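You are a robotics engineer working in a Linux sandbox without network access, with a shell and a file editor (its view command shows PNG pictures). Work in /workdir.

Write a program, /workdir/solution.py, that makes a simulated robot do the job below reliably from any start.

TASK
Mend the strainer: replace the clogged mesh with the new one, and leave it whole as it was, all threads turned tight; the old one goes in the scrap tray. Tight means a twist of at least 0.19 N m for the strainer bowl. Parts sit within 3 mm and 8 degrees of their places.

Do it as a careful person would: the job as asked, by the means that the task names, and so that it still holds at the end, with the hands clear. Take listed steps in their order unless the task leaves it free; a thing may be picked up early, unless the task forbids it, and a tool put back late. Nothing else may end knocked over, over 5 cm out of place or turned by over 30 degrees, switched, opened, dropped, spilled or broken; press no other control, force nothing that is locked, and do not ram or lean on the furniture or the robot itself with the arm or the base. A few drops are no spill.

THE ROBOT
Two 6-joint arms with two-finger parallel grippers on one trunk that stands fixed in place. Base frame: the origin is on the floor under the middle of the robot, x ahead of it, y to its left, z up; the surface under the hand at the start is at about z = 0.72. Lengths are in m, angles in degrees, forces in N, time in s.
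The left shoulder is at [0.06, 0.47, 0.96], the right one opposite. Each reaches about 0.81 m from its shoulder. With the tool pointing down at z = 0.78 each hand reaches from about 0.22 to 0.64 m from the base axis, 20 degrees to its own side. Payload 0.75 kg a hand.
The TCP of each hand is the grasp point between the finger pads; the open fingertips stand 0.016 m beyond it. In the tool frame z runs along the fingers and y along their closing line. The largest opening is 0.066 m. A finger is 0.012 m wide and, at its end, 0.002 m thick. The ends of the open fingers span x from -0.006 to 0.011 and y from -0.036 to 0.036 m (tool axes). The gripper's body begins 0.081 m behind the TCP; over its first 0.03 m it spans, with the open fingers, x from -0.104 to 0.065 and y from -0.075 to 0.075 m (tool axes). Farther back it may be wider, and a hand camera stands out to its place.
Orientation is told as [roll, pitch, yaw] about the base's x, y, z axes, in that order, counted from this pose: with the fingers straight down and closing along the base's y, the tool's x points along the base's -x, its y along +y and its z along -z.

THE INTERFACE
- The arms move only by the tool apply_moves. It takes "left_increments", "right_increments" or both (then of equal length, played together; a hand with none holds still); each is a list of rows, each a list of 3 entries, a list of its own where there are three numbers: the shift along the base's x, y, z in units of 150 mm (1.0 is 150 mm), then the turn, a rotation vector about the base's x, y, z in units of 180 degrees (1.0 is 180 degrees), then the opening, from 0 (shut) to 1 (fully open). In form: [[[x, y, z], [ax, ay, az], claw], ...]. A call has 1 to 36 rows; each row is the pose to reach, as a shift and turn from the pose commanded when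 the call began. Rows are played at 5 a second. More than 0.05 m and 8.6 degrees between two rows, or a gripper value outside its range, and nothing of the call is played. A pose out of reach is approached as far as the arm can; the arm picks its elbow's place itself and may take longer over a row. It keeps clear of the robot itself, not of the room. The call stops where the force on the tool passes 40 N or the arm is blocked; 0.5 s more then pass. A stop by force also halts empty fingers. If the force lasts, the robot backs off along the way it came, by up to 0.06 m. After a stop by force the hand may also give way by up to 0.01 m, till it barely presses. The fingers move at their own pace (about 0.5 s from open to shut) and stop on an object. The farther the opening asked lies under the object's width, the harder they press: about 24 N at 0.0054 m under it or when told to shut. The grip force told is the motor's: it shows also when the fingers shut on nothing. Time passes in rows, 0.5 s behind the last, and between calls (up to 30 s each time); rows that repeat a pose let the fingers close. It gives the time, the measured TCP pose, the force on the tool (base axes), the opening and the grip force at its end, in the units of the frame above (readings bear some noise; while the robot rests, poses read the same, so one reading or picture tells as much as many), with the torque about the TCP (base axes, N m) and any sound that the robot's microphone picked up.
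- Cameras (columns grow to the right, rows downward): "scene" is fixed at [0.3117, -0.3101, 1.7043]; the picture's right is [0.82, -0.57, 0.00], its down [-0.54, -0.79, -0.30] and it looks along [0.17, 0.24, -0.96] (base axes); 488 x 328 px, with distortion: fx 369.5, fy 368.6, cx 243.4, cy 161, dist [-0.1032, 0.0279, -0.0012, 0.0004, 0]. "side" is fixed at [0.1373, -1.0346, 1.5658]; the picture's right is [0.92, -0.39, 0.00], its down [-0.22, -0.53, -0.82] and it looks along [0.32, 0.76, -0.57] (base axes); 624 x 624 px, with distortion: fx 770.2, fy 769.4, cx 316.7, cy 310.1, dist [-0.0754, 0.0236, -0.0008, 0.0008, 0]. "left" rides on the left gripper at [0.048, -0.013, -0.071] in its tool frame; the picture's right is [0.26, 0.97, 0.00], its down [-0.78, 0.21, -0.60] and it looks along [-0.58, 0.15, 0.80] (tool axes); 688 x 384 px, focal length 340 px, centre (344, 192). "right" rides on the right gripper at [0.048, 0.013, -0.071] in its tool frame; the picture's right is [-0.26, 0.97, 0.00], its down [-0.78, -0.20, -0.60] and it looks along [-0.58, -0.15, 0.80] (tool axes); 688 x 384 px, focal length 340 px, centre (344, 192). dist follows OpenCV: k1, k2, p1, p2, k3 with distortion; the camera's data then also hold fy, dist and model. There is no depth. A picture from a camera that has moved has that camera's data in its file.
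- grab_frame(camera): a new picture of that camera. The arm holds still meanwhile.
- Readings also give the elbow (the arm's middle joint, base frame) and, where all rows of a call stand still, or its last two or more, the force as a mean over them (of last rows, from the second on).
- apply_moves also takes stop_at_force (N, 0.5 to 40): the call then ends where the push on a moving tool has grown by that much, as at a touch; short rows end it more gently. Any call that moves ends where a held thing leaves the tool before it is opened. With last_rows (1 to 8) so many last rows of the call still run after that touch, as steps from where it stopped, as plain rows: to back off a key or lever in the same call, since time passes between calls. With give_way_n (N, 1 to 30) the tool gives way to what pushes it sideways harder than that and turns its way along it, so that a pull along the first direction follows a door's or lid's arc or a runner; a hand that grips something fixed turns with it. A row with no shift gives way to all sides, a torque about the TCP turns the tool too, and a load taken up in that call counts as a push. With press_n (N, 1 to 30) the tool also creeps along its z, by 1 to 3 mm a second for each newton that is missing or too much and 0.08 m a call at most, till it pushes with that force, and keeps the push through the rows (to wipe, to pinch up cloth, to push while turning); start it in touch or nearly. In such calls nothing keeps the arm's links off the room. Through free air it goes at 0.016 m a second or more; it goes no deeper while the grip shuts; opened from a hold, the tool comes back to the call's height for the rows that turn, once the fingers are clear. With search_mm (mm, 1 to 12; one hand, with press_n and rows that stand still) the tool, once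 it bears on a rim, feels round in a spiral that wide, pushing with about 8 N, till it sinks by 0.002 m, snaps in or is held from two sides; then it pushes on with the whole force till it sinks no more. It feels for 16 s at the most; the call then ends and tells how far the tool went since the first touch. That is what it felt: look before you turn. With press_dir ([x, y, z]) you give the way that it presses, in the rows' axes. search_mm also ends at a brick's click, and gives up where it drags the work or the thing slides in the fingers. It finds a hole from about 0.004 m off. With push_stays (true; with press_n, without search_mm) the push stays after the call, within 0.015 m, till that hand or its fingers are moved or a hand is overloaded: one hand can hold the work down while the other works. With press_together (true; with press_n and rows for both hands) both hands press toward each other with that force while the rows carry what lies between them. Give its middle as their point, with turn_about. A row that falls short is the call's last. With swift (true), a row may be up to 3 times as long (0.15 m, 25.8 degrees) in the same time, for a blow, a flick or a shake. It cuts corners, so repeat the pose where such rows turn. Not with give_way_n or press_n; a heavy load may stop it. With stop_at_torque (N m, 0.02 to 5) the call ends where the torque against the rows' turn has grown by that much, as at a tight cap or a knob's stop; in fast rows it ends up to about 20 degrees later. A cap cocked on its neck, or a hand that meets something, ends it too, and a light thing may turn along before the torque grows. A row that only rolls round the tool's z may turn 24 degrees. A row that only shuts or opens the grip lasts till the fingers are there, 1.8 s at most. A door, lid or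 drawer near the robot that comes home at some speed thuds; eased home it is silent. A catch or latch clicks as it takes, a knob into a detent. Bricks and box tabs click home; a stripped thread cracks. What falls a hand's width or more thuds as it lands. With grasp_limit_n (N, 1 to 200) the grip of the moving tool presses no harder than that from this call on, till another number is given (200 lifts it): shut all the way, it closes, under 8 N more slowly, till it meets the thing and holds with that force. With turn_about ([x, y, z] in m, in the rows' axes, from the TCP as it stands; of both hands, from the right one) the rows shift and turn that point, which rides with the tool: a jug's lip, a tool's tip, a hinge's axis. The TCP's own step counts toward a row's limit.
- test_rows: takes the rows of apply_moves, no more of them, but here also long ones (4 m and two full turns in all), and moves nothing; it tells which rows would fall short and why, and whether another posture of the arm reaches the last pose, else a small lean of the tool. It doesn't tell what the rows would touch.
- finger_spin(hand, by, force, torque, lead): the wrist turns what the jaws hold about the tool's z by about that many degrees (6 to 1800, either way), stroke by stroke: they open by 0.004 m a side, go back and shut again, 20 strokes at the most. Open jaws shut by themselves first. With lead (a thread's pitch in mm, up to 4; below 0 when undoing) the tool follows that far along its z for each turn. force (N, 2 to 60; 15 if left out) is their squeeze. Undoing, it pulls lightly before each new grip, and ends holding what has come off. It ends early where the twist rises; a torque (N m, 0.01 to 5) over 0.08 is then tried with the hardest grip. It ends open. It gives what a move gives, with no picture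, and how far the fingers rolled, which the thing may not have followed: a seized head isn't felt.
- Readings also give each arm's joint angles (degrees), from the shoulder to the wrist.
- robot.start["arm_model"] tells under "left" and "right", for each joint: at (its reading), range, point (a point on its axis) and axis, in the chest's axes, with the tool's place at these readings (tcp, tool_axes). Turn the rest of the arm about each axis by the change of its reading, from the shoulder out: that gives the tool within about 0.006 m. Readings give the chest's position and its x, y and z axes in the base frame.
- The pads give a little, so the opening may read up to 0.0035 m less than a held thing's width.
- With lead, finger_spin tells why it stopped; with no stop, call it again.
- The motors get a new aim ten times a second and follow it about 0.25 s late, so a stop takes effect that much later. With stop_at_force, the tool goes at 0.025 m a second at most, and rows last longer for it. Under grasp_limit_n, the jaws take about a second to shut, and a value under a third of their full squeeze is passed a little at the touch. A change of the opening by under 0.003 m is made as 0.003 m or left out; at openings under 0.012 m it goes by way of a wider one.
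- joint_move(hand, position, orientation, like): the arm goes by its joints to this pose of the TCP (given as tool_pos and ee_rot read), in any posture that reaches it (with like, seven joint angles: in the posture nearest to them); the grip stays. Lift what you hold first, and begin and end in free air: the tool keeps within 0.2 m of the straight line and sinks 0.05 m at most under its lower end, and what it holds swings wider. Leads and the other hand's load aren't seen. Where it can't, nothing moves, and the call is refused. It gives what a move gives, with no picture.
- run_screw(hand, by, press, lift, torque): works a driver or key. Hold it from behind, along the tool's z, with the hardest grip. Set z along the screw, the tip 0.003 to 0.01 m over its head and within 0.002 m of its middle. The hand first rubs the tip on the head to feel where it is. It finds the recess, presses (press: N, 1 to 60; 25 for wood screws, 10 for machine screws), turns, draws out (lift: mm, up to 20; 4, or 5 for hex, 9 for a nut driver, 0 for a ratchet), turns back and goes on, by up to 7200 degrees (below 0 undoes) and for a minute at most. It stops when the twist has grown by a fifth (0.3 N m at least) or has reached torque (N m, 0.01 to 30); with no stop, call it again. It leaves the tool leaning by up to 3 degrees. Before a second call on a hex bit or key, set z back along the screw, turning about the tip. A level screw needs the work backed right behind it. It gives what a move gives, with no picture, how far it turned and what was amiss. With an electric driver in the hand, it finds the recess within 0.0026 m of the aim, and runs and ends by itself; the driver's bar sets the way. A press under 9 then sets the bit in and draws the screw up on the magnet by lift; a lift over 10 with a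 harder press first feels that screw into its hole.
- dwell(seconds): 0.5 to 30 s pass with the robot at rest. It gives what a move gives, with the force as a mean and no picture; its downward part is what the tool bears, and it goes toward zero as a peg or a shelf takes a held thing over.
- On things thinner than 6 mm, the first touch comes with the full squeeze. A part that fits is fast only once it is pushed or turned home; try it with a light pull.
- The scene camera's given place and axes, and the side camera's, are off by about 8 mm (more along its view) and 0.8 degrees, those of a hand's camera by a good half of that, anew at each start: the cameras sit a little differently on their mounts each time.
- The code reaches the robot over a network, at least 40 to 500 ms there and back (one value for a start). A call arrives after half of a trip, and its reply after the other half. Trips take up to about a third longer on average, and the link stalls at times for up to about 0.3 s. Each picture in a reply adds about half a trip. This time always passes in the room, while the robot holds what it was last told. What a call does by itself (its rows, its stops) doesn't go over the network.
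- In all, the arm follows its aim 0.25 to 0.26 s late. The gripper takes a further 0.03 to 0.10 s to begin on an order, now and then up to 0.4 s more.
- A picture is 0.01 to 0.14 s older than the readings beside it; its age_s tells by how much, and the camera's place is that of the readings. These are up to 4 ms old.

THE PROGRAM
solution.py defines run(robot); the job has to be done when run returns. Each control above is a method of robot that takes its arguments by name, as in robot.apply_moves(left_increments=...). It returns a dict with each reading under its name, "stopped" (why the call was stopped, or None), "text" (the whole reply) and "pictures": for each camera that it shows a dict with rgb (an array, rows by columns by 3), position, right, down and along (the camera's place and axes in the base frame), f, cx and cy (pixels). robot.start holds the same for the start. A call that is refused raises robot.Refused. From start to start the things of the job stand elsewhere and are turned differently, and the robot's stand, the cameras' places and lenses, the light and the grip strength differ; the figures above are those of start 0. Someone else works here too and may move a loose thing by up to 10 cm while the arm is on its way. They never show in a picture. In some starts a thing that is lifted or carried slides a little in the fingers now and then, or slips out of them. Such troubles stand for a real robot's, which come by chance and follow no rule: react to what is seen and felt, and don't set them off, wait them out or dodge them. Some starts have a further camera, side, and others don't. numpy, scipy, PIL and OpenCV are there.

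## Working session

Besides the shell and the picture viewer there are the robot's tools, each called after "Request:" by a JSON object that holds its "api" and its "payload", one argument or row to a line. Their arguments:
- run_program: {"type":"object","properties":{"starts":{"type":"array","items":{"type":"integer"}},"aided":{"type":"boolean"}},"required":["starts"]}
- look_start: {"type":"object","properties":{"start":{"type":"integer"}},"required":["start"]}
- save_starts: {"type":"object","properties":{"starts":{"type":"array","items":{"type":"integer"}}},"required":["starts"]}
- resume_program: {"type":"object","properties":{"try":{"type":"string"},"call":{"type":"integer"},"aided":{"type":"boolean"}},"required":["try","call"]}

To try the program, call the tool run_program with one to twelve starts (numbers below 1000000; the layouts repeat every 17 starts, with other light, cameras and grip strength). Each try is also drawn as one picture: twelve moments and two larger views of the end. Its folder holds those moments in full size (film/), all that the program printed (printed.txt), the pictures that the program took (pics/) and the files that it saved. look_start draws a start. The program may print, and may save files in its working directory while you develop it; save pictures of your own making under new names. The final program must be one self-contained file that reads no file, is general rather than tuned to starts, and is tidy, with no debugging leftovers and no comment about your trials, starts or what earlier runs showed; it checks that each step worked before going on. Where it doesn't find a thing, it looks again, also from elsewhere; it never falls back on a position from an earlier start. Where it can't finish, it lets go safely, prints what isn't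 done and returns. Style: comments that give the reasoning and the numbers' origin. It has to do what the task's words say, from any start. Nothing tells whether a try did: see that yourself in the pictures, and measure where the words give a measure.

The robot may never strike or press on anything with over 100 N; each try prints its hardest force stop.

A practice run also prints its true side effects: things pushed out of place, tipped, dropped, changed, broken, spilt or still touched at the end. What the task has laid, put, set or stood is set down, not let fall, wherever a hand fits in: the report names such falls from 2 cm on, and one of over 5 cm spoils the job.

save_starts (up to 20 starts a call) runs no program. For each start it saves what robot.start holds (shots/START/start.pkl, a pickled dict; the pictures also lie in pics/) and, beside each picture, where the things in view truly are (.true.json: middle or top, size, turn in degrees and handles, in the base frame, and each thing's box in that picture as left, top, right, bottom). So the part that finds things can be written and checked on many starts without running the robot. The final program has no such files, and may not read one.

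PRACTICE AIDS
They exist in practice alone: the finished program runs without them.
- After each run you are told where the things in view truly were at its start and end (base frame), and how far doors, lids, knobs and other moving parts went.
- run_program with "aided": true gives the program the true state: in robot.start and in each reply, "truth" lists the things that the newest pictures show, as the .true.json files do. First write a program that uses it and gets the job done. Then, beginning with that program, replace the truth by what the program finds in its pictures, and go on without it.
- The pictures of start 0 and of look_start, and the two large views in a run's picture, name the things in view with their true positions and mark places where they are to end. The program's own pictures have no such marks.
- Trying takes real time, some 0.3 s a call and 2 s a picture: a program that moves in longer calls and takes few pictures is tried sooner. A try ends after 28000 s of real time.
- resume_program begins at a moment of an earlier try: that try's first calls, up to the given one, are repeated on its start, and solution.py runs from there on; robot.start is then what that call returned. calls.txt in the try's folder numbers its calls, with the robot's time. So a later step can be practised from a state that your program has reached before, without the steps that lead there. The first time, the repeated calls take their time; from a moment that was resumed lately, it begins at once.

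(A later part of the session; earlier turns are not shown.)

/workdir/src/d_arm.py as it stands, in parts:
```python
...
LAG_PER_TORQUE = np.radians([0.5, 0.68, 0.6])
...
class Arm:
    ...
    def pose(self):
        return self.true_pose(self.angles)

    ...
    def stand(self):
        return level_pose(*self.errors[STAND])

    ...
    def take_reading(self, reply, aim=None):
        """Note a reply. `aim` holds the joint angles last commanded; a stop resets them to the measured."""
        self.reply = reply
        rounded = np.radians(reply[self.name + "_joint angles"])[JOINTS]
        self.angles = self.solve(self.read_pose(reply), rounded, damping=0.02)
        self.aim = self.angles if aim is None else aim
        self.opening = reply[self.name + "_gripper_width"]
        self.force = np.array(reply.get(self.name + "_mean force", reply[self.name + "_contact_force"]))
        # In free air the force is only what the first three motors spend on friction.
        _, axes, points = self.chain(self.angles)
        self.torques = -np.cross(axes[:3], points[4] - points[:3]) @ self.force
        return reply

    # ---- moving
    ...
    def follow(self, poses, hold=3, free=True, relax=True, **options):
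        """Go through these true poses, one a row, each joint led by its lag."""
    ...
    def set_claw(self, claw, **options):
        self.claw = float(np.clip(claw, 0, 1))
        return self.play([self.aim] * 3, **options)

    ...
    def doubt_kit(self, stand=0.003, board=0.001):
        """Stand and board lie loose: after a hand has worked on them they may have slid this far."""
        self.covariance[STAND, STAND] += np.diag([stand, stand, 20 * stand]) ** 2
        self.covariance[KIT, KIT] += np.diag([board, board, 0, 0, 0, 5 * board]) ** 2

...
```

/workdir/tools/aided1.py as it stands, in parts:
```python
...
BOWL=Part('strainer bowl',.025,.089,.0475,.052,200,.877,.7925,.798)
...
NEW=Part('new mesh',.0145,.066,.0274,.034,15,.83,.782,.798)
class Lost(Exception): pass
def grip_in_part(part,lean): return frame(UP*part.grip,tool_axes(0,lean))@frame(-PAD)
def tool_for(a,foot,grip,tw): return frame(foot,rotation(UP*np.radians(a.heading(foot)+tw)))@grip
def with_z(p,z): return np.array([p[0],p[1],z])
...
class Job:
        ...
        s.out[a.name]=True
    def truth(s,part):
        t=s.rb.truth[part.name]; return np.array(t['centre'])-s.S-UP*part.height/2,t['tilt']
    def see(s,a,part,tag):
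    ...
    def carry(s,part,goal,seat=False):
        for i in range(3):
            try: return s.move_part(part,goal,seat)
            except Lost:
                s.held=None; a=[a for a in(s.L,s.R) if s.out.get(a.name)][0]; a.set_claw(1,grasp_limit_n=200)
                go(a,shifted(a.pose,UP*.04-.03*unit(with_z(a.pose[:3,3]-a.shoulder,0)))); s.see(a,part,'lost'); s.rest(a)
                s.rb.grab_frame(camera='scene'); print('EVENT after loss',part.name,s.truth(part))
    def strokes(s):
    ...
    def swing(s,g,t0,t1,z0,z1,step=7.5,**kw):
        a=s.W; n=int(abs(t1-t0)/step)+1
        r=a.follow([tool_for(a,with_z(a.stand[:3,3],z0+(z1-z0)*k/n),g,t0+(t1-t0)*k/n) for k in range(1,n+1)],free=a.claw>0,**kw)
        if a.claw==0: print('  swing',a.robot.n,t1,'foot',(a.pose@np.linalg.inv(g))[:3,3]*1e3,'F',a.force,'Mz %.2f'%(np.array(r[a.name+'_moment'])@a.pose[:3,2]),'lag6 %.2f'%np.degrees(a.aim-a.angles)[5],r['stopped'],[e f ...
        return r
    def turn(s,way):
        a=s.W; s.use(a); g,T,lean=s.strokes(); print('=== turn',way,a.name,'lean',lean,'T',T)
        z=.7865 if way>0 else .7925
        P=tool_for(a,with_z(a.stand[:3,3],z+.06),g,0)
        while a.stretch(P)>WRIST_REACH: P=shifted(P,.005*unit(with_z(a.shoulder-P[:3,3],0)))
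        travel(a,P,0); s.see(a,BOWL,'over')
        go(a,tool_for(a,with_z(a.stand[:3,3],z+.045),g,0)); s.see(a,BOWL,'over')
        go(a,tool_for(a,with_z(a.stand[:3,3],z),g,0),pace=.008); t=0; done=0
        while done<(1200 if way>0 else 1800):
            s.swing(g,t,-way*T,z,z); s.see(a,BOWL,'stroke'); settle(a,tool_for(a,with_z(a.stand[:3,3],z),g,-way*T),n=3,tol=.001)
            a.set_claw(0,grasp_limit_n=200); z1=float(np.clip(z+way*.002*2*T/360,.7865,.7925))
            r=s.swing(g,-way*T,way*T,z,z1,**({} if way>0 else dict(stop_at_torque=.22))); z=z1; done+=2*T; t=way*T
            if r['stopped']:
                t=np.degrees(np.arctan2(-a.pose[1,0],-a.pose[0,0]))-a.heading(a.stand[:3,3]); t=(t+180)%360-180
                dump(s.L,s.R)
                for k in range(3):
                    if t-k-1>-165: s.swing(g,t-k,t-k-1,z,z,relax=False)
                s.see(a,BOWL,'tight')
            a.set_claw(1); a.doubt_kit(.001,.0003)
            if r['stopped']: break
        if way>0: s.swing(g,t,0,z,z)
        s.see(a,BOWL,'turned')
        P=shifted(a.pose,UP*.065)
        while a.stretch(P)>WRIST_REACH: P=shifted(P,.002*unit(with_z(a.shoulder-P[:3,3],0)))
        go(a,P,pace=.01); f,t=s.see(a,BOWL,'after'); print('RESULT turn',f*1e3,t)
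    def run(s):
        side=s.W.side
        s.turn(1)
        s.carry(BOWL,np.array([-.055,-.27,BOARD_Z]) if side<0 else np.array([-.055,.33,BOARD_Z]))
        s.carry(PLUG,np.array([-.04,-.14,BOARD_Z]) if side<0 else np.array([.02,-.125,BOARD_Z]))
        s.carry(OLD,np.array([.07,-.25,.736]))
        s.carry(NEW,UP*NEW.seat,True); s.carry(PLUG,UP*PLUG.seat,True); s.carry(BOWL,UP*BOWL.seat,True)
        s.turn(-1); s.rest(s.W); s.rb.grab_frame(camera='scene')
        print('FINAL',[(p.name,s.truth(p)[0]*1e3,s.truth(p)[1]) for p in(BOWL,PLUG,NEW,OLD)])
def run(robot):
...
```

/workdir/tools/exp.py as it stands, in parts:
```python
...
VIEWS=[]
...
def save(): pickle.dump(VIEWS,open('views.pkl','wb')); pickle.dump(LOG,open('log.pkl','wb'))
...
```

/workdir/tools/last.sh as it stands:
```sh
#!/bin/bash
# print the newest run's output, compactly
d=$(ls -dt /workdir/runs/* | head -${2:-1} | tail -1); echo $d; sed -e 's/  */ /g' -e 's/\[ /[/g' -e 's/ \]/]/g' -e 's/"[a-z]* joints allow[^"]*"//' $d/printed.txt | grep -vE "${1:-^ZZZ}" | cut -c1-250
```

Request:
{"api": "run_program", "payload": {
  "starts": [3,0],
  "aided": true
}}

```text
start 3: the program ran to its end; ended at 606 s after 269 calls; force stops 0; side effects: none; picture: runs/022_start3/film.png
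truly, at the start (base frame, m): new mesh middle [0.495, 0.131, 0.765], turned -26.0 degrees; mesh plug middle [0.413, -0.13, 0.852], turned -90.0 degrees; strainer bowl middle [0.413, -0.13, 0.831], turned -90.0 degrees; clogged mesh middle [0.413, -0.13, 0.815], turned -90.0 degrees; scrap tray top [0.483, -0.38, 0.736], turned -90.0 degrees; strainer stand middle [0.413, -0.13, 0.765], turned -90.0 degrees; scrap tray middle [0.483, -0.38, 0.744], turned -90.0 degrees; strainer kit board middle [0.453, -0.13, 0.732], turned -90.0 degrees
truly, at the end (base frame, m): new mesh middle [0.413, -0.13, 0.815], turned -47.0 degrees; mesh plug middle [0.413, -0.129, 0.852], turned -89.0 degrees; strainer bowl middle [0.413, -0.13, 0.831], turned -14.0 degrees; clogged mesh middle [0.484, -0.379, 0.769], turned -123.0 degrees; scrap tray top [0.483, -0.38, 0.736], turned -90.0 degrees; scrap tray middle [0.483, -0.38, 0.744], turned -90.0 degrees; blue thermometer middle [0.548, 0.374, 0.743], turned -90.0 degrees; strainer stand middle [0.413, -0.13, 0.765], turned -90.0 degrees; red thermometer middle [0.548, 0.446, 0.743], turned -90.0 degrees; air vent middle [0.61, 0.374, 0.762], turned -90.0 degrees; square parts block middle [0.579, 0.41, 0.733], turned -90.0 degrees; blue valve cap middle [0.533, 0.515, 0.735], turned -90.0 degrees; strainer kit board middle [0.453, -0.13, 0.732], turned -90.0 degrees; air vent middle [0.61, 0.446, 0.762], turned -90.0 degrees; blue valve cap middle [0.533, 0.58, 0.735], turned -90.0 degrees; blue valve cap middle [0.598, 0.515, 0.735], turned -90.0 degrees
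 0.3  0.1 -1.5] None
  swing 249 -150 foot [ -0.27   1.11 787.31] F [4.7 2.3 0.1] Mz -0.06 lag6 0.13 None []
  look#75 call 253 stroke strainer bowl right hits 46 / 97 stand [-0.38  0.27 -0.11] change [ 0.05 -0.01  0.1   0.    0.    0.02] sd [0.92 1.24 0.34]
     truth strainer bowl [  0.    0.  787.5] 0 stand [0. 0.] -90.0
settle 256 x3 right [ -3.29  -0.45 847.5 ] miss [ 0.04  0.42  1.34 -0.04  0.05 -0.16] F [-1.3 -0.8 -1.9] None
  swing 258 -150 foot [ -0.8    0.95 787.54] F [-0.9 -0.6  0.6] Mz 0.31 lag6 0.00 stopped in row 32 (right hand): the torque grew by the amount asked; the commanded pose is now the measured one ['stopped in row 32 (right hand): the torque grew by the amount asked; the commanded pose is now the measured one']
DUMP 258
  swing 259 -73.44756685241427 foot [ -0.96   0.94 787.62] F [-9.59 -7.97 -7.94] Mz 0.03 lag6 1.45 None []
  swing 260 -74.44756685241427 foot [ -0.86   0.95 787.52] F [ 2.33  3.15 -0.03] Mz -0.19 lag6 2.35 None []
  swing 261 -75.44756685241427 foot [ -0.96   0.87 787.52] F [ 2.62  3.04 -0.21] Mz -0.27 lag6 2.76 None []
  look#76 call 262 tight strainer bowl right hits 103 / 135 stand [-0.55  0.36 -0.19] change [ 0.38 -0.35 -0.27 -0.06 -0.   -0.07] sd [0.65 0.94 0.24]
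     truth strainer bowl [  0.    0.  786.5] 0 stand [0. 0.] -90.0
  look#77 call 264 turned strainer bowl right hits 110 / 148 stand [-0.69  0.39 -0.15] change [-0.31 -0.05 -0.08  0.03  0.01 -0.03] sd [0.69 1.06 0.21]
     truth strainer bowl [  0.    0.  786.5] 0 stand [0. 0.] -90.0
go 265 right [  2.24  -1.61 912.14] miss [ 3.57  3.35 10.63  0.91 -1.21  1.69] F [6.7 6.4 1.8] tau [ 0.05 -0.61  1.15] lag [ 0.04 -1.07  0.91  0.21 -0.16  1.44] w 0.0661 None
  look#78 call 266 after strainer bowl right hits 161 / 176 stand [-0.59  0.07 -0.16] change [-0.59 -0.26  0.3   0.02 -0.09  0.1 ] sd [0.76 0.99 0.44]
     truth strainer bowl [  0.    0.  786.5] 0 stand [0. 0.] -90.0
RESULT turn [  0.    0.  786.5] 0
go 267 right [-16.5  -19.21 930.  ] miss [ 1.23  1.4   8.4   0.4  -0.63  1.53] F [ 2.   1.  -0.4] tau [ 0.32 -0.56  0.04] lag [ 0.01 -0.88  0.83  0.16 -0.62  1.28] w 0.0661 None
go 268 right [ -83.1 -220.   989.9] miss [ 0.03  1.99  9.45  1.25 -0.05  1.8 ] F [-0.3  0.  -0.3] tau [-0.04 -0.03 -0.11] lag [ 0.39 -0.59  1.5  -1.09 -1.43  2.3 ] w 0.0661 None
FINAL [('strainer bowl', array([  0. ,   0. , 786.5]), 0), ('mesh plug', array([  0. ,   1. , 839.5]), 0), ('new mesh', array([  0.,   0., 782.]), 0), ('clogged mesh', array([  71., -249.,  736.]), 0)]

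start 0: the program ran to its end; ended at 594 s after 302 calls; force stops 0; side effects: none; picture: runs/022_start0/film.png
truly, at the start (base frame, m): new mesh middle [0.463, 0.127, 0.765], turned 153.0 degrees; mesh plug middle [0.513, -0.08, 0.852], turned -90.0 degrees; strainer bowl middle [0.513, -0.08, 0.831], turned -90.0 degrees; clogged mesh middle [0.513, -0.08, 0.815], turned -90.0 degrees; scrap tray top [0.583, -0.33, 0.736], turned -90.0 degrees; strainer stand middle [0.513, -0.08, 0.765], turned -90.0 degrees; strainer kit board middle [0.553, -0.08, 0.732], turned -90.0 degrees; scrap tray middle [0.583, -0.33, 0.744], turned -90.0 degrees
truly, at the end (base frame, m): new mesh middle [0.509, -0.083, 0.815], turned 135.0 degrees; mesh plug middle [0.51, -0.083, 0.852], turned -91.0 degrees; strainer bowl middle [0.51, -0.083, 0.831], turned 8.0 degrees; clogged mesh middle [0.583, -0.33, 0.769], turned -115.0 degrees; scrap tray top [0.583, -0.33, 0.736], turned -90.0 degrees; scrap tray middle [0.583, -0.33, 0.744], turned -90.0 degrees; blue thermometer middle [0.648, 0.424, 0.743], turned -90.0 degrees; strainer stand middle [0.51, -0.083, 0.765], turned -91.0 degrees; red thermometer middle [0.648, 0.496, 0.743], turned -90.0 degrees; square parts block middle [0.679, 0.46, 0.733], turned -90.0 degrees; strainer kit board middle [0.553, -0.08, 0.732], turned -90.0 degrees; air vent middle [0.71, 0.424, 0.762], turned -90.0 degrees; blue valve cap middle [0.633, 0.565, 0.735], turned -90.0 degrees
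sd [0.55 1.14 0.25]
     truth strainer bowl [ -2.   -1.  787.5] 0 stand [-2. -1.] -89.0
settle 283 x3 right [ -3.1   -2.76 848.17] miss [ 0.5   0.06 -2.61  0.04 -0.06 -0.09] F [11.1  8.9  0.2] None
  swing 285 -70 foot [ -3.06  -0.64 784.49] F [-2.3 -1.1 -1.9] Mz 0.02 lag6 0.37 None []
  look#82 call 288 stroke strainer bowl right hits 143 / 174 stand [-2.42 -4.57  0.61] change [ 0.07 -0.4  -0.13  0.03 -0.01  0.03] sd [0.54 1.16 0.25]
     truth strainer bowl [ -2.   -1.  786.5] 0 stand [-2. -1.] -89.0
settle 290 x2 right [ -3.07  -2.84 847.4 ] miss [ 0.27  0.04 -0.94 -0.02 -0.1   0.04] F [4.6 4.4 0.7] None
  swing 292 -70 foot [ -2.42  -1.85 785.51] F [3.5 3.9 0.9] Mz 0.30 lag6 0.00 stopped in row 17 (right hand): the torque grew by the amount asked; the commanded pose is now the measured one ['stopped in row 17 (right hand): the torque grew by the amount asked; the commanded pose is now the measured one']
DUMP 292
  swing 293 -48.48356114715099 foot [ -2.77  -1.85 785.82] F [ 11.56  10.98 -10.04] Mz -0.14 lag6 1.38 None []
  swing 294 -49.48356114715099 foot [ -5.82  -3.44 786.04] F [ -7.84  -6.04 -19.74] Mz -0.01 lag6 1.42 None []
  swing 295 -50.48356114715099 foot [ -5.18  -3.9  786.23] F [ -0.89   0.27 -14.75] Mz -0.10 lag6 2.15 None []
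  look#83 call 296 tight strainer bowl right hits 46 / 57 stand [-2.45 -4.55  0.49] change [0.39 0.12 1.46 0.05 0.01 0.03] sd [0.79 0.97 0.45]
     truth strainer bowl [ -4.   -3.  786.5] 0 stand [-3. -3.] -91.0
  look#84 call 298 turned strainer bowl right hits 64 / 82 stand [-3.19 -4.3  -0.53] change [ 1.1  -0.24 -0.52  0.01 -0.06  0.05] sd [0.84 1.09 0.41]
     truth strainer bowl [ -3.   -3.  786.5] 0 stand [-3. -3.] -91.0
go 299 right [  5.    -1.24 926.74] miss [ 3.97  4.92 18.66  1.95 -1.22  1.06] F [5.6 4.6 1.3] tau [ 0.1  -0.58  0.05] lag [ 0.23 -1.71  2.85 -0.73 -1.35  1.32] w 0.0658 None
  look#85 call 300 after strainer bowl right hits 99 / 101 stand [-2.99 -3.7  -0.56] change [-0.15  0.09 -0.17  0.17 -0.    0.12] sd [1.1  1.33 0.87]
     truth strainer bowl [ -3.   -3.  786.5] 0 stand [-3. -3.] -91.0
RESULT turn [ -3.   -3.  786.5] 0
go 301 right [-183. -270.  990.] miss [ 4.65  3.6  24.34  2.46 -1.84  0.62] F [-1.6 -1.1 -0.9] tau [ 0.13  0.22 -0.37] lag [ 0.86  0.09  2.16 -1.54 -2.17  1.84] w 0.0658 None
FINAL [('strainer bowl', array([ -3. ,  -3. , 786.5]), 0), ('mesh plug', array([ -3. ,  -3. , 839.5]), 0), ('new mesh', array([ -4.,  -3., 782.]), 0), ('clogged mesh', array([  70., -250.,  736.]), 0)]
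```

```bash
cd /workdir; for i in 2 1; do tools/last.sh '^go|look#|in hand|truth|^settle|^grip' $i | cut -c1-200; done
```

```text
/workdir/runs/022_start3
left True [48.65 -14.41 -77.36]
right True [48.81 14.17 -65.7]
=== turn 1 right lean 0 T 150
 swing 16 150 foot [-0.08 0.15 789.04] F [2.8 3.8 0.7] Mz 0.05 lag6 0.02 None []
 swing 25 150 foot [-0.51 0.02 790.06] F [-1.7 -1. -1.1] Mz 0.06 lag6 -0.10 None []
 swing 34 150 foot [0.15 0.07 792.02] F [2.7 3.7 5.6] Mz 0.11 lag6 -0.36 None []
 swing 42 150 foot [0.04 0.73 792.71] F [0.5 0.1 -0.8] Mz -0.03 lag6 -0.18 None []
RESULT turn [0. 0. 792.5] 0
=== move strainer bowl right lean 0
RESULT strainer bowl [-2. 2. -0.5] 0
=== move mesh plug right lean 0
RESULT mesh plug [1. 1. -0.5] 0
=== move clogged mesh right lean 0
RESULT clogged mesh [1. 1. 0.] 0
=== move new mesh left lean 32
RESULT new mesh [0.26 2.14 -0.] 0
=== move mesh plug right lean 0
RESULT mesh plug [0.29 0.72 -0.5] 0
=== move strainer bowl right lean 0
RESULT strainer bowl [0.29 -0.17 0.] 0
=== turn -1 right lean 0 T 150
 swing 233 -150 foot [-0.32 0.96 790.34] F [-1.4 -1.7 -0.9] Mz -0.08 lag6 0.49 None []
 swing 241 -150 foot [-0.59 -0.12 789.4] F [-0.2 -0.6 1.1] Mz 0.04 lag6 0.01 None []
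 swing 249 -150 foot [-0.27 1.11 787.31] F [4.7 2.3 0.1] Mz -0.06 lag6 0.13 None []
 swing 258 -150 foot [-0.8 0.95 787.54] F [-0.9 -0.6 0.6] Mz 0.31 lag6 0.00 stopped in row 32 (right hand): the torque grew by the amount asked; the commanded pose is now the measured one ['stopped in
DUMP 258
 swing 259 -73.44756685241427 foot [-0.96 0.94 787.62] F [-9.59 -7.97 -7.94] Mz 0.03 lag6 1.45 None []
 swing 260 -74.44756685241427 foot [-0.86 0.95 787.52] F [2.33 3.15 -0.03] Mz -0.19 lag6 2.35 None []
 swing 261 -75.44756685241427 foot [-0.96 0.87 787.52] F [2.62 3.04 -0.21] Mz -0.27 lag6 2.76 None []
RESULT turn [0. 0. 786.5] 0
FINAL [('strainer bowl', array([0. , 0. , 786.5]), 0), ('mesh plug', array([0. , 1. , 839.5]), 0), ('new mesh', array([0., 0., 782.]), 0), ('clogged mesh', array([71., -249., 736.]), 0)]
/workdir/runs/022_start0
left True [43.15 -10.83 -66.05]
right True [46.84 13.71 -75.54]
=== turn 1 right lean 0 T 150
 swing 16 150 foot [-2.37 -2.21 786.19] F [3.7 4.9 2.9] Mz 0.01 lag6 -0.03 None []
 swing 26 150 foot [-0.23 -1.78 788.36] F [1.9 3.4 -2.] Mz 0.05 lag6 0.92 None []
 swing 34 150 foot [-1.21 -1.58 791.86] F [-6.2 -6.9 -4.9] Mz -0.04 lag6 0.01 None []
 swing 42 150 foot [-1.37 -1.72 791.8] F [7.2 6. 0.] Mz -0.00 lag6 -0.02 None []
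RESULT turn [-1. -1. 792.5] 0
=== move strainer bowl right lean 8
RESULT strainer bowl [1. 1. -0.5] 0
=== move mesh plug right lean 4
RESULT mesh plug [1. 2. -0.5] 0
=== move clogged mesh right lean 4
RESULT clogged mesh [-0. 0. 0.] 0
=== move new mesh right lean 40
EVENT blocked new mesh
RESULT new mesh [0.7 0.99 -0.] 0
=== move mesh plug right lean 4
RESULT mesh plug [-0.31 0.99 -0.5] 0
=== move strainer bowl right lean 8
RESULT strainer bowl [-0.31 1.04 0.] 0
=== turn -1 right lean 8 T 70
 swing 238 -70 foot [-1.52 -1.84 790.9] F [10.3 11. 0.7] Mz 0.01 lag6 0.08 None []
 swing 246 -70 foot [-3.17 -1.1 789.81] F [1. 1.7 -0.1] Mz -0.02 lag6 -0.03 None []
 swing 253 -70 foot [-1.59 -1.62 790.38] F [3.3 3.3 0.9] Mz -0.00 lag6 0.11 None []
 swing 261 -70 foot [-1.92 -1.27 789.19] F [13.3 12.1 4.4] Mz 0.03 lag6 0.04 None []
 swing 269 -70 foot [-2.54 -0.99 789.77] F [-3. -2.3 -0.1] Mz -0.05 lag6 0.14 None []
 swing 277 -70 foot [-3.19 -0.5 786.74] F [8.3 9.5 0.4] Mz -0.01 lag6 0.12 None []
 swing 285 -70 foot [-3.06 -0.64 784.49] F [-2.3 -1.1 -1.9] Mz 0.02 lag6 0.37 None []
 swing 292 -70 foot [-2.42 -1.85 785.51] F [3.5 3.9 0.9] Mz 0.30 lag6 0.00 stopped in row 17 (right hand): the torque grew by the amount asked; the commanded pose is now the measured one ['stopped in 
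DUMP 292
 swing 293 -48.48356114715099 foot [-2.77 -1.85 785.82] F [11.56 10.98 -10.04] Mz -0.14 lag6 1.38 None []
 swing 294 -49.48356114715099 foot [-5.82 -3.44 786.04] F [-7.84 -6.04 -19.74] Mz -0.01 lag6 1.42 None []
 swing 295 -50.48356114715099 foot [-5.18 -3.9 786.23] F [-0.89 0.27 -14.75] Mz -0.10 lag6 2.15 None []
RESULT turn [-3. -3. 786.5] 0
FINAL [('strainer bowl', array([-3. , -3. , 786.5]), 0), ('mesh plug', array([-3. , -3. , 839.5]), 0), ('new mesh', array([-4., -3., 782.]), 0), ('clogged mesh', array([70., -250., 736.]), 0)]
```

```bash
cd /workdir; python3 - <<'EOF'
s=open('src/d_arm.py').read()
s=s.replace('''        """Note a reply. `aim` holds the joint angles last commanded; a stop resets them to the measured."""''','''        """Note a reply. `aim` holds the joint angles last commanded; after a stop they are reckoned."""''')
s=s.replace('''        self.aim = self.angles if aim is None else aim
''','')
s=s.replace('''        self.torques = -np.cross(axes[:3], points[4] - points[:3]) @ self.force
''','''        self.torques = -np.cross(axes[:3], points[4] - points[:3]) @ self.force
        self.aim = self.angles + self.sag + np.r_[LAG_PER_TORQUE * self.torques, 0, 0, 0] if aim is None else aim
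''')
open('src/d_arm.py','w').write(s)
s=open('tools/aided1.py').read()
a=s.index("            r=s.swing(g,-way*T,way*T,z,z1"); b=s.index("        if way>0: s.swing(g,t,0,z,z)")
s=s[:a]+'''            t=-way*T; tight=False
            while way*t<T and not tight:
                step=min(T-way*t,9999 if way>0 else max(8,1050-done)); z1=float(np.clip(z+way*.002*step/360,.7865,.7925))
                r=s.swing(g,t,t+way*step,z,z1,**(dict(stop_at_torque=.4) if way<0 and step>8 else {})); z=z1; done+=step; t+=way*step
                tight=way<0 and (r['stopped'] or -np.array(r[a.name+'_moment'])@a.pose[:3,2]>LIMIT or 'crack' in r['text'])
            if tight: print('TIGHT at',done); s.see(a,BOWL,'tight')
            a.set_claw(1); a.doubt_kit(.001,.0003)
            if tight: break
'''+s[b:]
s=s.replace("; z1=float(np.clip(z+way*.002*2*T/360,.7865,.7925))","").replace("class Lost","LIMIT=.3\nclass Lost")
open('tools/aided1.py','w').write(s)
EOF
cat > solution.py <<'EOF'
import sys; sys.path.insert(0,'/workdir/tools')
import aided1
from aided1 import *
def run(robot):
    aided1.LIMIT=1.5
    try:
        j=Job(robot); j.turn(1); j.turn(-1)
    finally: save()
EOF
```

```text
(no output)
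```

Request:
{"api": "run_program", "payload": {
  "starts": [4],
  "aided": true
}}

```text
start 4: the program ran to its end; ended at 489 s after 207 calls; force stops 0; side effects: strainer head was pushed out of place; picture: runs/023_start4/film.png
truly, at the start (base frame, m): new mesh middle [0.428, 0.204, 0.765], turned 177.0 degrees; mesh plug middle [0.413, -0.03, 0.852], turned -90.0 degrees; strainer bowl middle [0.413, -0.03, 0.831], turned -90.0 degrees; clogged mesh middle [0.413, -0.03, 0.815], turned -90.0 degrees; scrap tray top [0.483, -0.28, 0.736], turned -90.0 degrees; strainer stand middle [0.413, -0.03, 0.765], turned -90.0 degrees; strainer kit board middle [0.453, -0.03, 0.732], turned -90.0 degrees; scrap tray middle [0.483, -0.28, 0.744], turned -90.0 degrees
truly, at the end (base frame, m): new mesh middle [0.428, 0.205, 0.765], turned 177.0 degrees; mesh plug middle [0.458, 0.026, 0.852], turned -87.0 degrees; strainer bowl middle [0.458, 0.027, 0.831], turned -20.0 degrees; clogged mesh middle [0.458, 0.026, 0.815], turned -86.0 degrees; scrap tray top [0.483, -0.28, 0.736], turned -90.0 degrees; strainer stand middle [0.458, 0.027, 0.765], turned -87.0 degrees; strainer kit board middle [0.453, -0.029, 0.732], turned -90.0 degrees; scrap tray middle [0.483, -0.28, 0.744], turned -90.0 degrees; blue thermometer middle [0.548, 0.474, 0.743], turned -90.0 degrees; leaflet middle [0.772, 0.01, 0.853], turned -96.0 degrees; red thermometer middle [0.548, 0.546, 0.743], turned -90.0 degrees; air vent middle [0.61, 0.474, 0.762], turned -90.0 degrees; square parts block middle [0.579, 0.51, 0.733], turned -90.0 degrees; air vent middle [0.61, 0.546, 0.762], turned -90.0 degrees; blue valve cap middle [0.533, 0.615, 0.735], turned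 -90.0 degrees
.43 786.3 ] F [ 4.3  5.4 -0.2] Mz 0.03 lag6 0.27 None []
  swing 184 -2 foot [ -1.13  -1.33 786.46] F [2.3 2.5 0.4] Mz -0.00 lag6 0.17 None []
  swing 185 -10 foot [ -1.22  -1.66 785.76] F [6.7 8.8 0. ] Mz -0.00 lag6 0.21 None []
  swing 186 -18 foot [ -1.92  -2.32 784.41] F [ 2.7  3.1 -0.1] Mz 0.01 lag6 0.23 None []
  swing 187 -26 foot [ -1.75  -3.06 785.37] F [ 0.9  1.5 -0.6] Mz 0.01 lag6 0.01 None []
  swing 188 -34 foot [ -3.22  -4.3  782.83] F [-2.  -3.  -2.1] Mz -0.01 lag6 0.31 None []
  swing 189 -42 foot [ -2.13  -3.51 785.15] F [-0.9 -1.8 -1.6] Mz -0.01 lag6 0.20 None []
  swing 190 -50 foot [ -2.91  -2.69 783.98] F [ 0.3 -0.2 -1.9] Mz -0.00 lag6 0.22 None []
  swing 191 -58 foot [ -2.71  -3.   785.78] F [-1.1 -1.4 -1.6] Mz -0.00 lag6 0.12 None []
  swing 192 -66 foot [ -2.76  -1.53 785.48] F [-0.9 -1.4 -2. ] Mz 0.01 lag6 0.06 None []
  swing 193 -74 foot [ -2.22  -1.22 785.36] F [6.2 7.6 0.3] Mz -0.03 lag6 0.04 None []
  swing 194 -82 foot [ -2.37  -1.23 784.69] F [ 1.3  0.8 -1.4] Mz -0.01 lag6 0.25 None []
  swing 195 -90 foot [ -2.65  -2.82 782.96] F [ 1.6  2.  -1.1] Mz 0.00 lag6 0.30 None []
  swing 196 -98 foot [ -1.71  -1.95 783.35] F [ 1.1  1.5 -1.2] Mz -0.02 lag6 0.24 None []
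  swing 197 -106 foot [ -2.57  -3.16 783.76] F [-6.2 -7.4 -2.7] Mz -0.01 lag6 0.28 None []
  swing 198 -114 foot [ -0.68  -2.94 784.7 ] F [-0.7  0.4 -1. ] Mz -0.04 lag6 0.19 None []
  swing 199 -122 foot [ -2.    -2.89 785.45] F [ 1.2  2.1 -1.5] Mz -0.04 lag6 0.35 None []
  swing 200 -130 foot [ -1.82  -3.62 786.32] F [-5.8 -8.2 -3. ] Mz 0.00 lag6 0.21 None []
  swing 201 -138 foot [ -2.62  -1.47 787.02] F [-3.8 -4.4 -1.3] Mz -0.04 lag6 0.23 None []
  swing 202 -146 foot [ -1.99  -3.01 786.21] F [-1.  -1.6 -1.8] Mz -0.05 lag6 0.37 None []
  swing 203 -150 foot [ -1.39  -1.52 787.62] F [-5.1 -6.1 -2.6] Mz -0.01 lag6 0.26 None []
  look#18 call 205 turned strainer bowl right hits 66 / 176 stand [-0.23 -1.51  0.63] change [-0.27 -0.11 -0.35  0.13 -0.09  0.21] sd [1.19 1.74 0.98]
     truth strainer bowl [ 45.   57.  786.5] 0 stand [45. 57.] -87.0
go 206 right [ -1.9   -4.39 912.37] miss [ 0.09 -0.31 -5.37 -0.35  0.27  0.23] F [10.2 13.   1.1] tau [ 0.01 -1.79  0.53] lag [ 0.04 -2.32 -0.03  0.02 -0.03  0.3 ] w 0.0657 None
  look#19 call 207 after strainer bowl right hits 93 / 197 stand [ 0.21 -1.41  0.89] change [ 0.73  0.96  1.    0.11  0.02 -0.01] sd [1.19 1.83 0.5 ]
     truth strainer bowl [ 45.   57.  786.5] 0 stand [45. 57.] -87.0
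RESULT turn [ 45.   57.  786.5] 0
```

```bash
cd /workdir; tools/last.sh '^go|look#|in hand|truth|^settle|^grip' | cut -c1-200 | head -50
```

```text
/workdir/runs/023_start4
left True [54.64 -10.76 -69.78]
right True [49.45 14.31 -79.08]
=== turn 1 right lean 0 T 150
 swing 16 150 foot [-0.3 -2.36 788.45] F [-1.3 -1.2 -2.9] Mz 0.04 lag6 -0.12 None []
 swing 26 150 foot [-0.84 -2.44 789.55] F [-6.2 -8.2 -5.9] Mz 0.02 lag6 -0.19 None []
 swing 35 150 foot [-0.38 -2.41 793.07] F [-1.8 -3.7 -5.9] Mz 0.03 lag6 -0.11 None []
 swing 45 150 foot [-1.61 -2.55 791.74] F [-6.7 -9.4 -3.5] Mz 0.00 lag6 -0.04 None []
RESULT turn [0. 0. 792.5] 0
=== turn -1 right lean 0 T 150
 swing 63 -150 foot [-0.71 -1.3 790.71] F [-5. -7.9 -5.] Mz -0.01 lag6 -0.02 None []
 swing 73 -150 foot [-0.47 -1.22 789.89] F [8.7 9.2 5.8] Mz -0.04 lag6 -0.06 None []
 swing 83 -150 foot [-0.9 -1.19 787.87] F [-6.1 -9.3 -0.9] Mz -0.07 lag6 0.17 None []
 swing 92 0 foot [-3.11 -1.86 786.19] F [-0.2 -0.8 0.9] Mz 0.01 lag6 0.30 None []
 swing 93 -8 foot [-3.28 -1.56 786.18] F [-11.3 -14.5 -2.1] Mz -0.09 lag6 0.18 None []
 swing 94 -16 foot [-3.4 -1.52 786.2] F [-10.6 -14. -1.2] Mz -0.06 lag6 0.14 None []
 swing 95 -24 foot [-2.91 -1.01 786.06] F [4.9 6.1 1.5] Mz 0.02 lag6 0.12 None []
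 swing 96 -32 foot [-2.86 -0.84 786.05] F [-5. -5.5 -0.5] Mz -0.02 lag6 0.08 None []
 swing 97 -40 foot [-3.2 -0.47 786.25] F [-5.4 -7.4 -5.6] Mz -0.02 lag6 0.24 None []
 swing 98 -48 foot [-3.15 -0.4 786.25] F [-6. -4.7 -0.1] Mz -0.05 lag6 0.23 None []
 swing 99 -56 foot [-2.67 -0.36 786.01] F [2.9 4.2 0.2] Mz -0.05 lag6 0.10 None []
 swing 100 -64 foot [-2.42 -0.19 786.02] F [4. 6.8 -0.1] Mz -0.08 lag6 0.60 None []
 swing 101 -72 foot [-2.36 0.1 785.93] F [2.1 2.6 -0.6] Mz -0.20 lag6 0.95 None []
 swing 102 -80 foot [-2.33 -0.08 785.72] F [-3.5 -4.4 -0.7] Mz -0.33 lag6 1.19 None []
 swing 103 -88 foot [-2.1 0.24 785.62] F [9.4 12.6 4.2] Mz -0.41 lag6 1.52 None []
 swing 104 -96 foot [-2.57 0.43 785.79] F [-3.5 -3. -0.5] Mz -0.77 lag6 2.85 None []
 swing 105 -104 foot [-3.86 2.39 785.91] F [-8.5 -6.2 -4.8] Mz -0.43 lag6 2.07 None []
 swing 106 -112 foot [-3.44 4.2 786.04] F [-0.2 2.3 -2.3] Mz -0.26 lag6 1.40 None []
 swing 107 -120 foot [-1.25 2.39 785.89] F [-0.5 -2. -2.5] Mz -0.29 lag6 1.09 None []
 swing 108 -128 foot [0.47 0.44 786.16] F [3.2 2.9 -0.5] Mz -0.46 lag6 2.00 None []
 swing 109 -136 foot [1.24 1.22 786.4] F [-2.4 -3.4 -3.2] Mz -0.17 lag6 1.09 None []
 swing 110 -144 foot [1.88 0.62 786.38] F [-4.3 -6.1 -4.4] Mz -0.37 lag6 1.50 None []
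 swing 111 -150 foot [3.43 -1.25 786.16] F [1.2 -3. -1.2] Mz -0.29 lag6 1.32 None []
 swing 120 142 foot [-0.77 -2.78 785.91] F [7.3 10. 0.5] Mz 0.01 lag6 0.29 None []
 swing 121 134 foot [-0.13 -2.28 785.81] F [8. 10. 0.6] Mz 0.02 lag6 0.22 None []
 swing 122 126 foot [-1.15 -3.44 783.12] F [7.2 9.7 0.4] Mz 0.01 lag6 -0.05 None []
 swing 123 118 foot [-1.69 -1.96 786.72] F [1.9 1. -0.6] Mz -0.00 lag6 0.03 None []
 swing 124 110 foot [-0.83 -1.58 784.72] F [6.2 8.8 0.4] Mz -0.00 lag6 0.15 None []
 swing 125 102 foot [-1.21 -2.22 785.03] F [7.5 10.3 1.1] Mz 0.04 lag6 0.13 None []
 swing 126 94 foot [-1.56 -2.55 787.83] F [-2.8 -3.1 -1.4] Mz -0.01 lag6 0.21 None []
 swing 127 86 foot [-0.72 -2.16 788.62] F [5.1 6.2 -0.1] Mz -0.00 lag6 0.07 None []
 swing 128 78 foot [-0.3 -0.98 788.14] F [5.3 7. 0.5] Mz 0.02 lag6 0.19 None []
 swing 129 70 foot [-0.75 -1.74 785.65] F [8.6 9.4 1.1] Mz -0.02 lag6 0.04 None []
 swing 130 62 foot [-1.73 -2.76 783.17] F [3.4 4.8 -1.] Mz -0.01 lag6 0.15 None []
 swing 131 54 foot [-0.94 -1.61 786.14] F [4.7 5.7 1.] Mz 0.03 lag6 0.21 None []
 swing 132 46 foot [-0.06 -2.26 784.36] F [6.8 9.5 -0.3] Mz -0.01 lag6 0.22 None []
 swing 133 38 foot [-0.96 -2.41 784.17] F [2.1 2. -0.4] Mz 0.04 lag6 0.28 None []
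 swing 134 30 foot [0.09 -0.52 788.07] F [5.5 6.5 1.] Mz 0.04 lag6 0.21 None []
 swing 135 22 foot [-1.74 -2.75 784.59] F [-5.4 -6.4 -2.1] Mz 0.00 lag6 0.22 None []
 swing 136 14 foot [-0.86 -1.88 784.71] F [8.6 9.6 0.2] Mz -0.01 lag6 0.13 None []
```

```bash
cd /workdir; tools/last.sh '^go|in hand|^grip|swing' | cut -c1-200 | tail -32 | head -24
```

```text
 truth strainer bowl [0. 0. 792.5] 0 stand [0. 0.] -90.0
 look#9 call 50 after strainer bowl right hits 162 / 177 stand [-0.87 -1.5 0.18] change [-0.68 -0.25 -0.13 -0.01 -0.08 -0.01] sd [0.98 1.08 0.38]
 truth strainer bowl [0. 0. 792.5] 0 stand [0. 0.] -90.0
RESULT turn [0. 0. 792.5] 0
=== turn -1 right lean 0 T 150
 look#10 call 52 over strainer bowl right hits 157 / 163 stand [-0.85 -1.54 0.16] change [-0.19 0.13 -0.11 -0.01 -0.05 0.] sd [0.96 0.99 0.38]
 truth strainer bowl [0. 0. 792.5] 0 stand [0. 0.] -90.0
 look#11 call 54 over strainer bowl right hits 157 / 171 stand [-0.83 -1.53 0.15] change [0.33 -0.05 0.14 -0.02 0. 0.03] sd [0.89 0.92 0.35]
 truth strainer bowl [0. 0. 792.5] 0 stand [0. 0.] -90.0
 look#12 call 57 stroke strainer bowl right hits 66 / 113 stand [-0.81 -1.47 0.13] change [-0.17 0.61 -0.05 -0.23 -0.04 -0.12] sd [0.9 0.86 0.46]
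 truth strainer bowl [0. 0. 792.5] 0 stand [0. 0.] -90.0
settle 60 x3 right [-3.61 -2.56 852.5] miss [-0.27 -0.2 -0.78 -0.04 0.07 0.07] F [4.1 5.1 -1.2] None
 look#13 call 67 stroke strainer bowl right hits 61 / 111 stand [-0.94 -1.73 0.] change [0.27 0.12 0.24 -0.01 -0.01 -0.02] sd [0.98 1.02 0.44]
 truth strainer bowl [0. 0. 790.5] 0 stand [0. 0.] -90.0
settle 70 x3 right [-3.73 -2.81 850.83] miss [0.41 -1.12 1.52 0.12 -0.08 -0.15] F [1.5 1.7 -0.7] None
 look#14 call 77 stroke strainer bowl right hits 64 / 108 stand [-0.89 -1.48 0.] change [-0.06 -0.08 0.26 -0.02 0.03 -0.02] sd [1. 1.15 0.42]
 truth strainer bowl [0. 0. 789.5] 0 stand [0. 0.] -90.0
settle 80 x3 right [-3.69 -2.57 849.17] miss [-1.27 0.45 0.54 -0.13 -0.04 -0.09] F [-7.3 -8.3 -2.7] None
 look#15 call 87 stroke strainer bowl right hits 65 / 107 stand [-0.91 -1.5 0.02] change [0.17 0. -0.08 -0.02 0.02 -0.02] sd [1.03 1.25 0.43]
 truth strainer bowl [0. 0. 787.5] 0 stand [0. 0.] -90.0
settle 90 x3 right [-3.71 -2.58 847.5] miss [0.35 1.23 -0.09 0.1 -0.34 -0.13] F [6. 7.2 0.2] None
 look#16 call 115 stroke strainer bowl right hits 36 / 108 stand [-0.89 -1.49 0.04] change [0.05 -0.01 -0.03 0.02 -0. 0.06] sd [1.1 1.38 0.6]
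 truth strainer bowl [49. 54. 786.5] 0 stand [49. 54.] -85.0
settle 118 x3 right [-3.69 -2.57 846.5] miss [-0.43 0.07 0.14 0.06 0.28 -0.06] F [5.9 7.8 0.2] None
```

View /workdir/runs/023_start4/film.png

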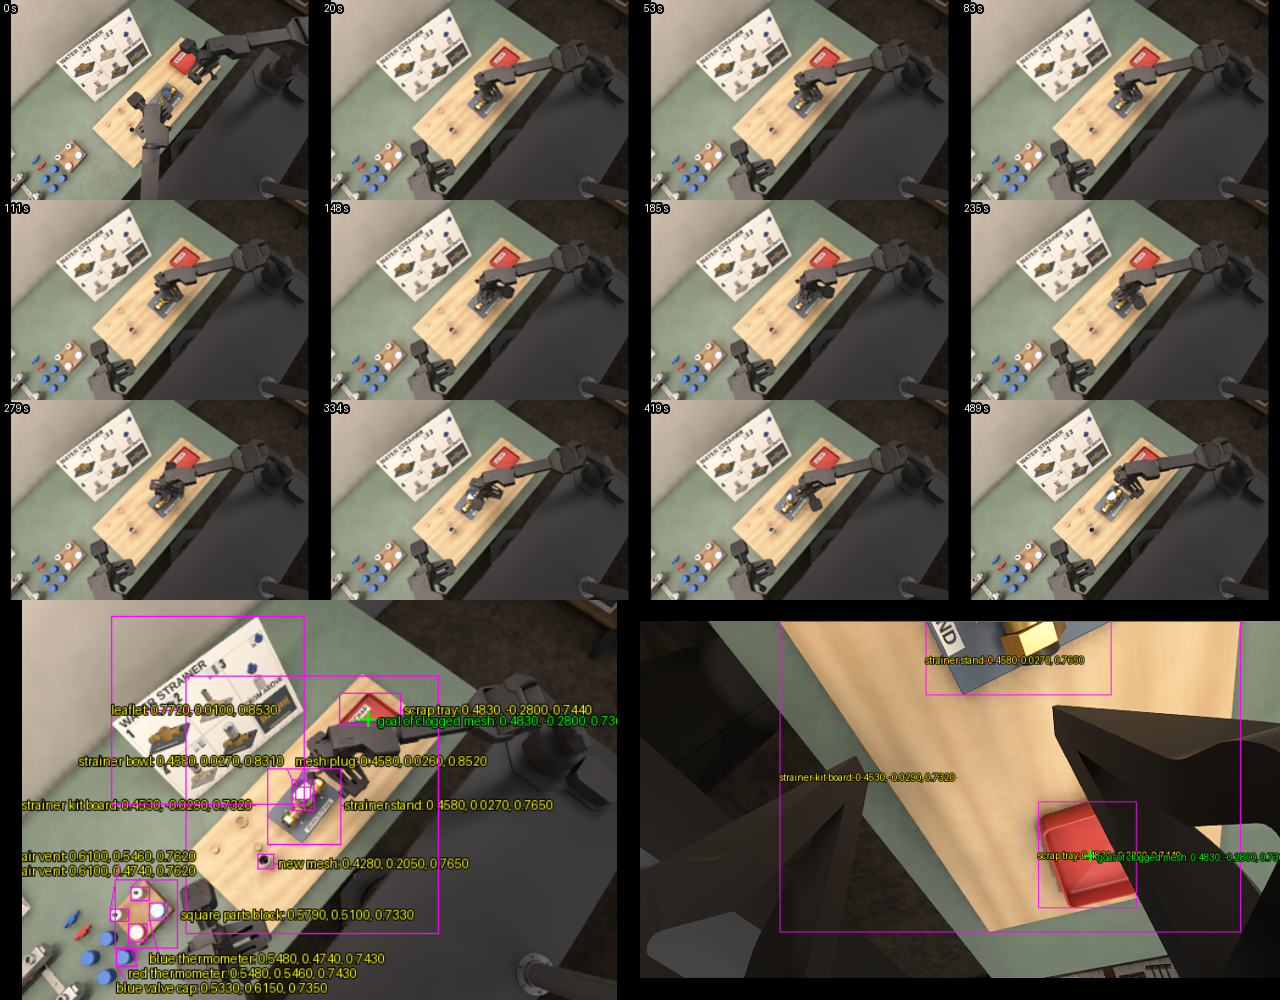

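```bash
cd /workdir; python3 - <<'EOF'
s=open('tools/aided1.py').read()
s=s.replace("LIMIT=.3","LIMIT=.28").replace("max(8,1050-done)","max(6,1062-done)").replace("step>8","step>6")
s=s.replace("""        r=a.follow([tool_for(a,with_z(a.stand[:3,3],z0+(z1-z0)*k/n),g,t0+(t1-t0)*k/n) for k in range(1,n+1)],free=a.claw>0,**kw)""","""        P=[tool_for(a,with_z(a.stand[:3,3],z0+(z1-z0)*k/n),g,t0+(t1-t0)*k/n) for k in range(1,n+1)]
        if a.claw==0: P=[p@s.off for p in P]
        r=a.follow(P,free=a.claw>0,**kw)""")
s=s.replace("""            t=-way*T; tight=False""","""            t=-way*T; tight=False; s.off=np.linalg.inv(tool_for(a,with_z(a.stand[:3,3],z),g,t))@a.pose""")
s=s.replace("""        side=s.W.side
""","""        side=s.W.side; s.scene('start')
""").replace("s.rb.grab_frame(camera='scene')","s.scene('late')")
s=s.replace("    def truth(s,part):","""    def scene(s,tag):
        p=s.rb.grab_frame(camera='scene')['pictures']['scene']; VIEWS.append(dict(picture=p,tag='scene '+tag,truth=dict(s.rb.truth),S=s.S,hand='scene'))
    def truth(s,part):""")
s=s.replace("        s.carry(NEW,UP*NEW.seat,True);","        s.scene('mid'); s.carry(NEW,UP*NEW.seat,True);")
s=s.replace("        print('FINAL'","        print('EVENTS',[l for l in EV]); print('FINAL'")
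s=s.replace("LIMIT=.28","LIMIT=.28; EV=[]")
s=s.replace("    finally: save()","    finally: save(); print('\\n'*2600)")
open('tools/aided1.py','w').write(s)
EOF
cat > solution.py <<'EOF'
import sys; sys.path.insert(0,'/workdir/tools')
from aided1 import run
EOF
cat > tools/ev.sh <<'EOF'
#!/bin/bash
for d in /workdir/runs/$1_*; do echo "## $(basename $d)"; sed -e 's/  */ /g' -e 's/\[ /[/g' -e 's/ \]/]/g' -e 's/array//g' $d/printed.txt | grep -E "${2:-EVENT |TROUBLE|Error|FINAL|TIGHT}" | cut -c1-${3:-220}; done
EOF
chmod +x tools/ev.sh; df -h /workdir | tail -1; du -sh runs/022_start0
```

```text
/dev/vda        252G  2.5G   79G   3% /
101M	runs/022_start0
```

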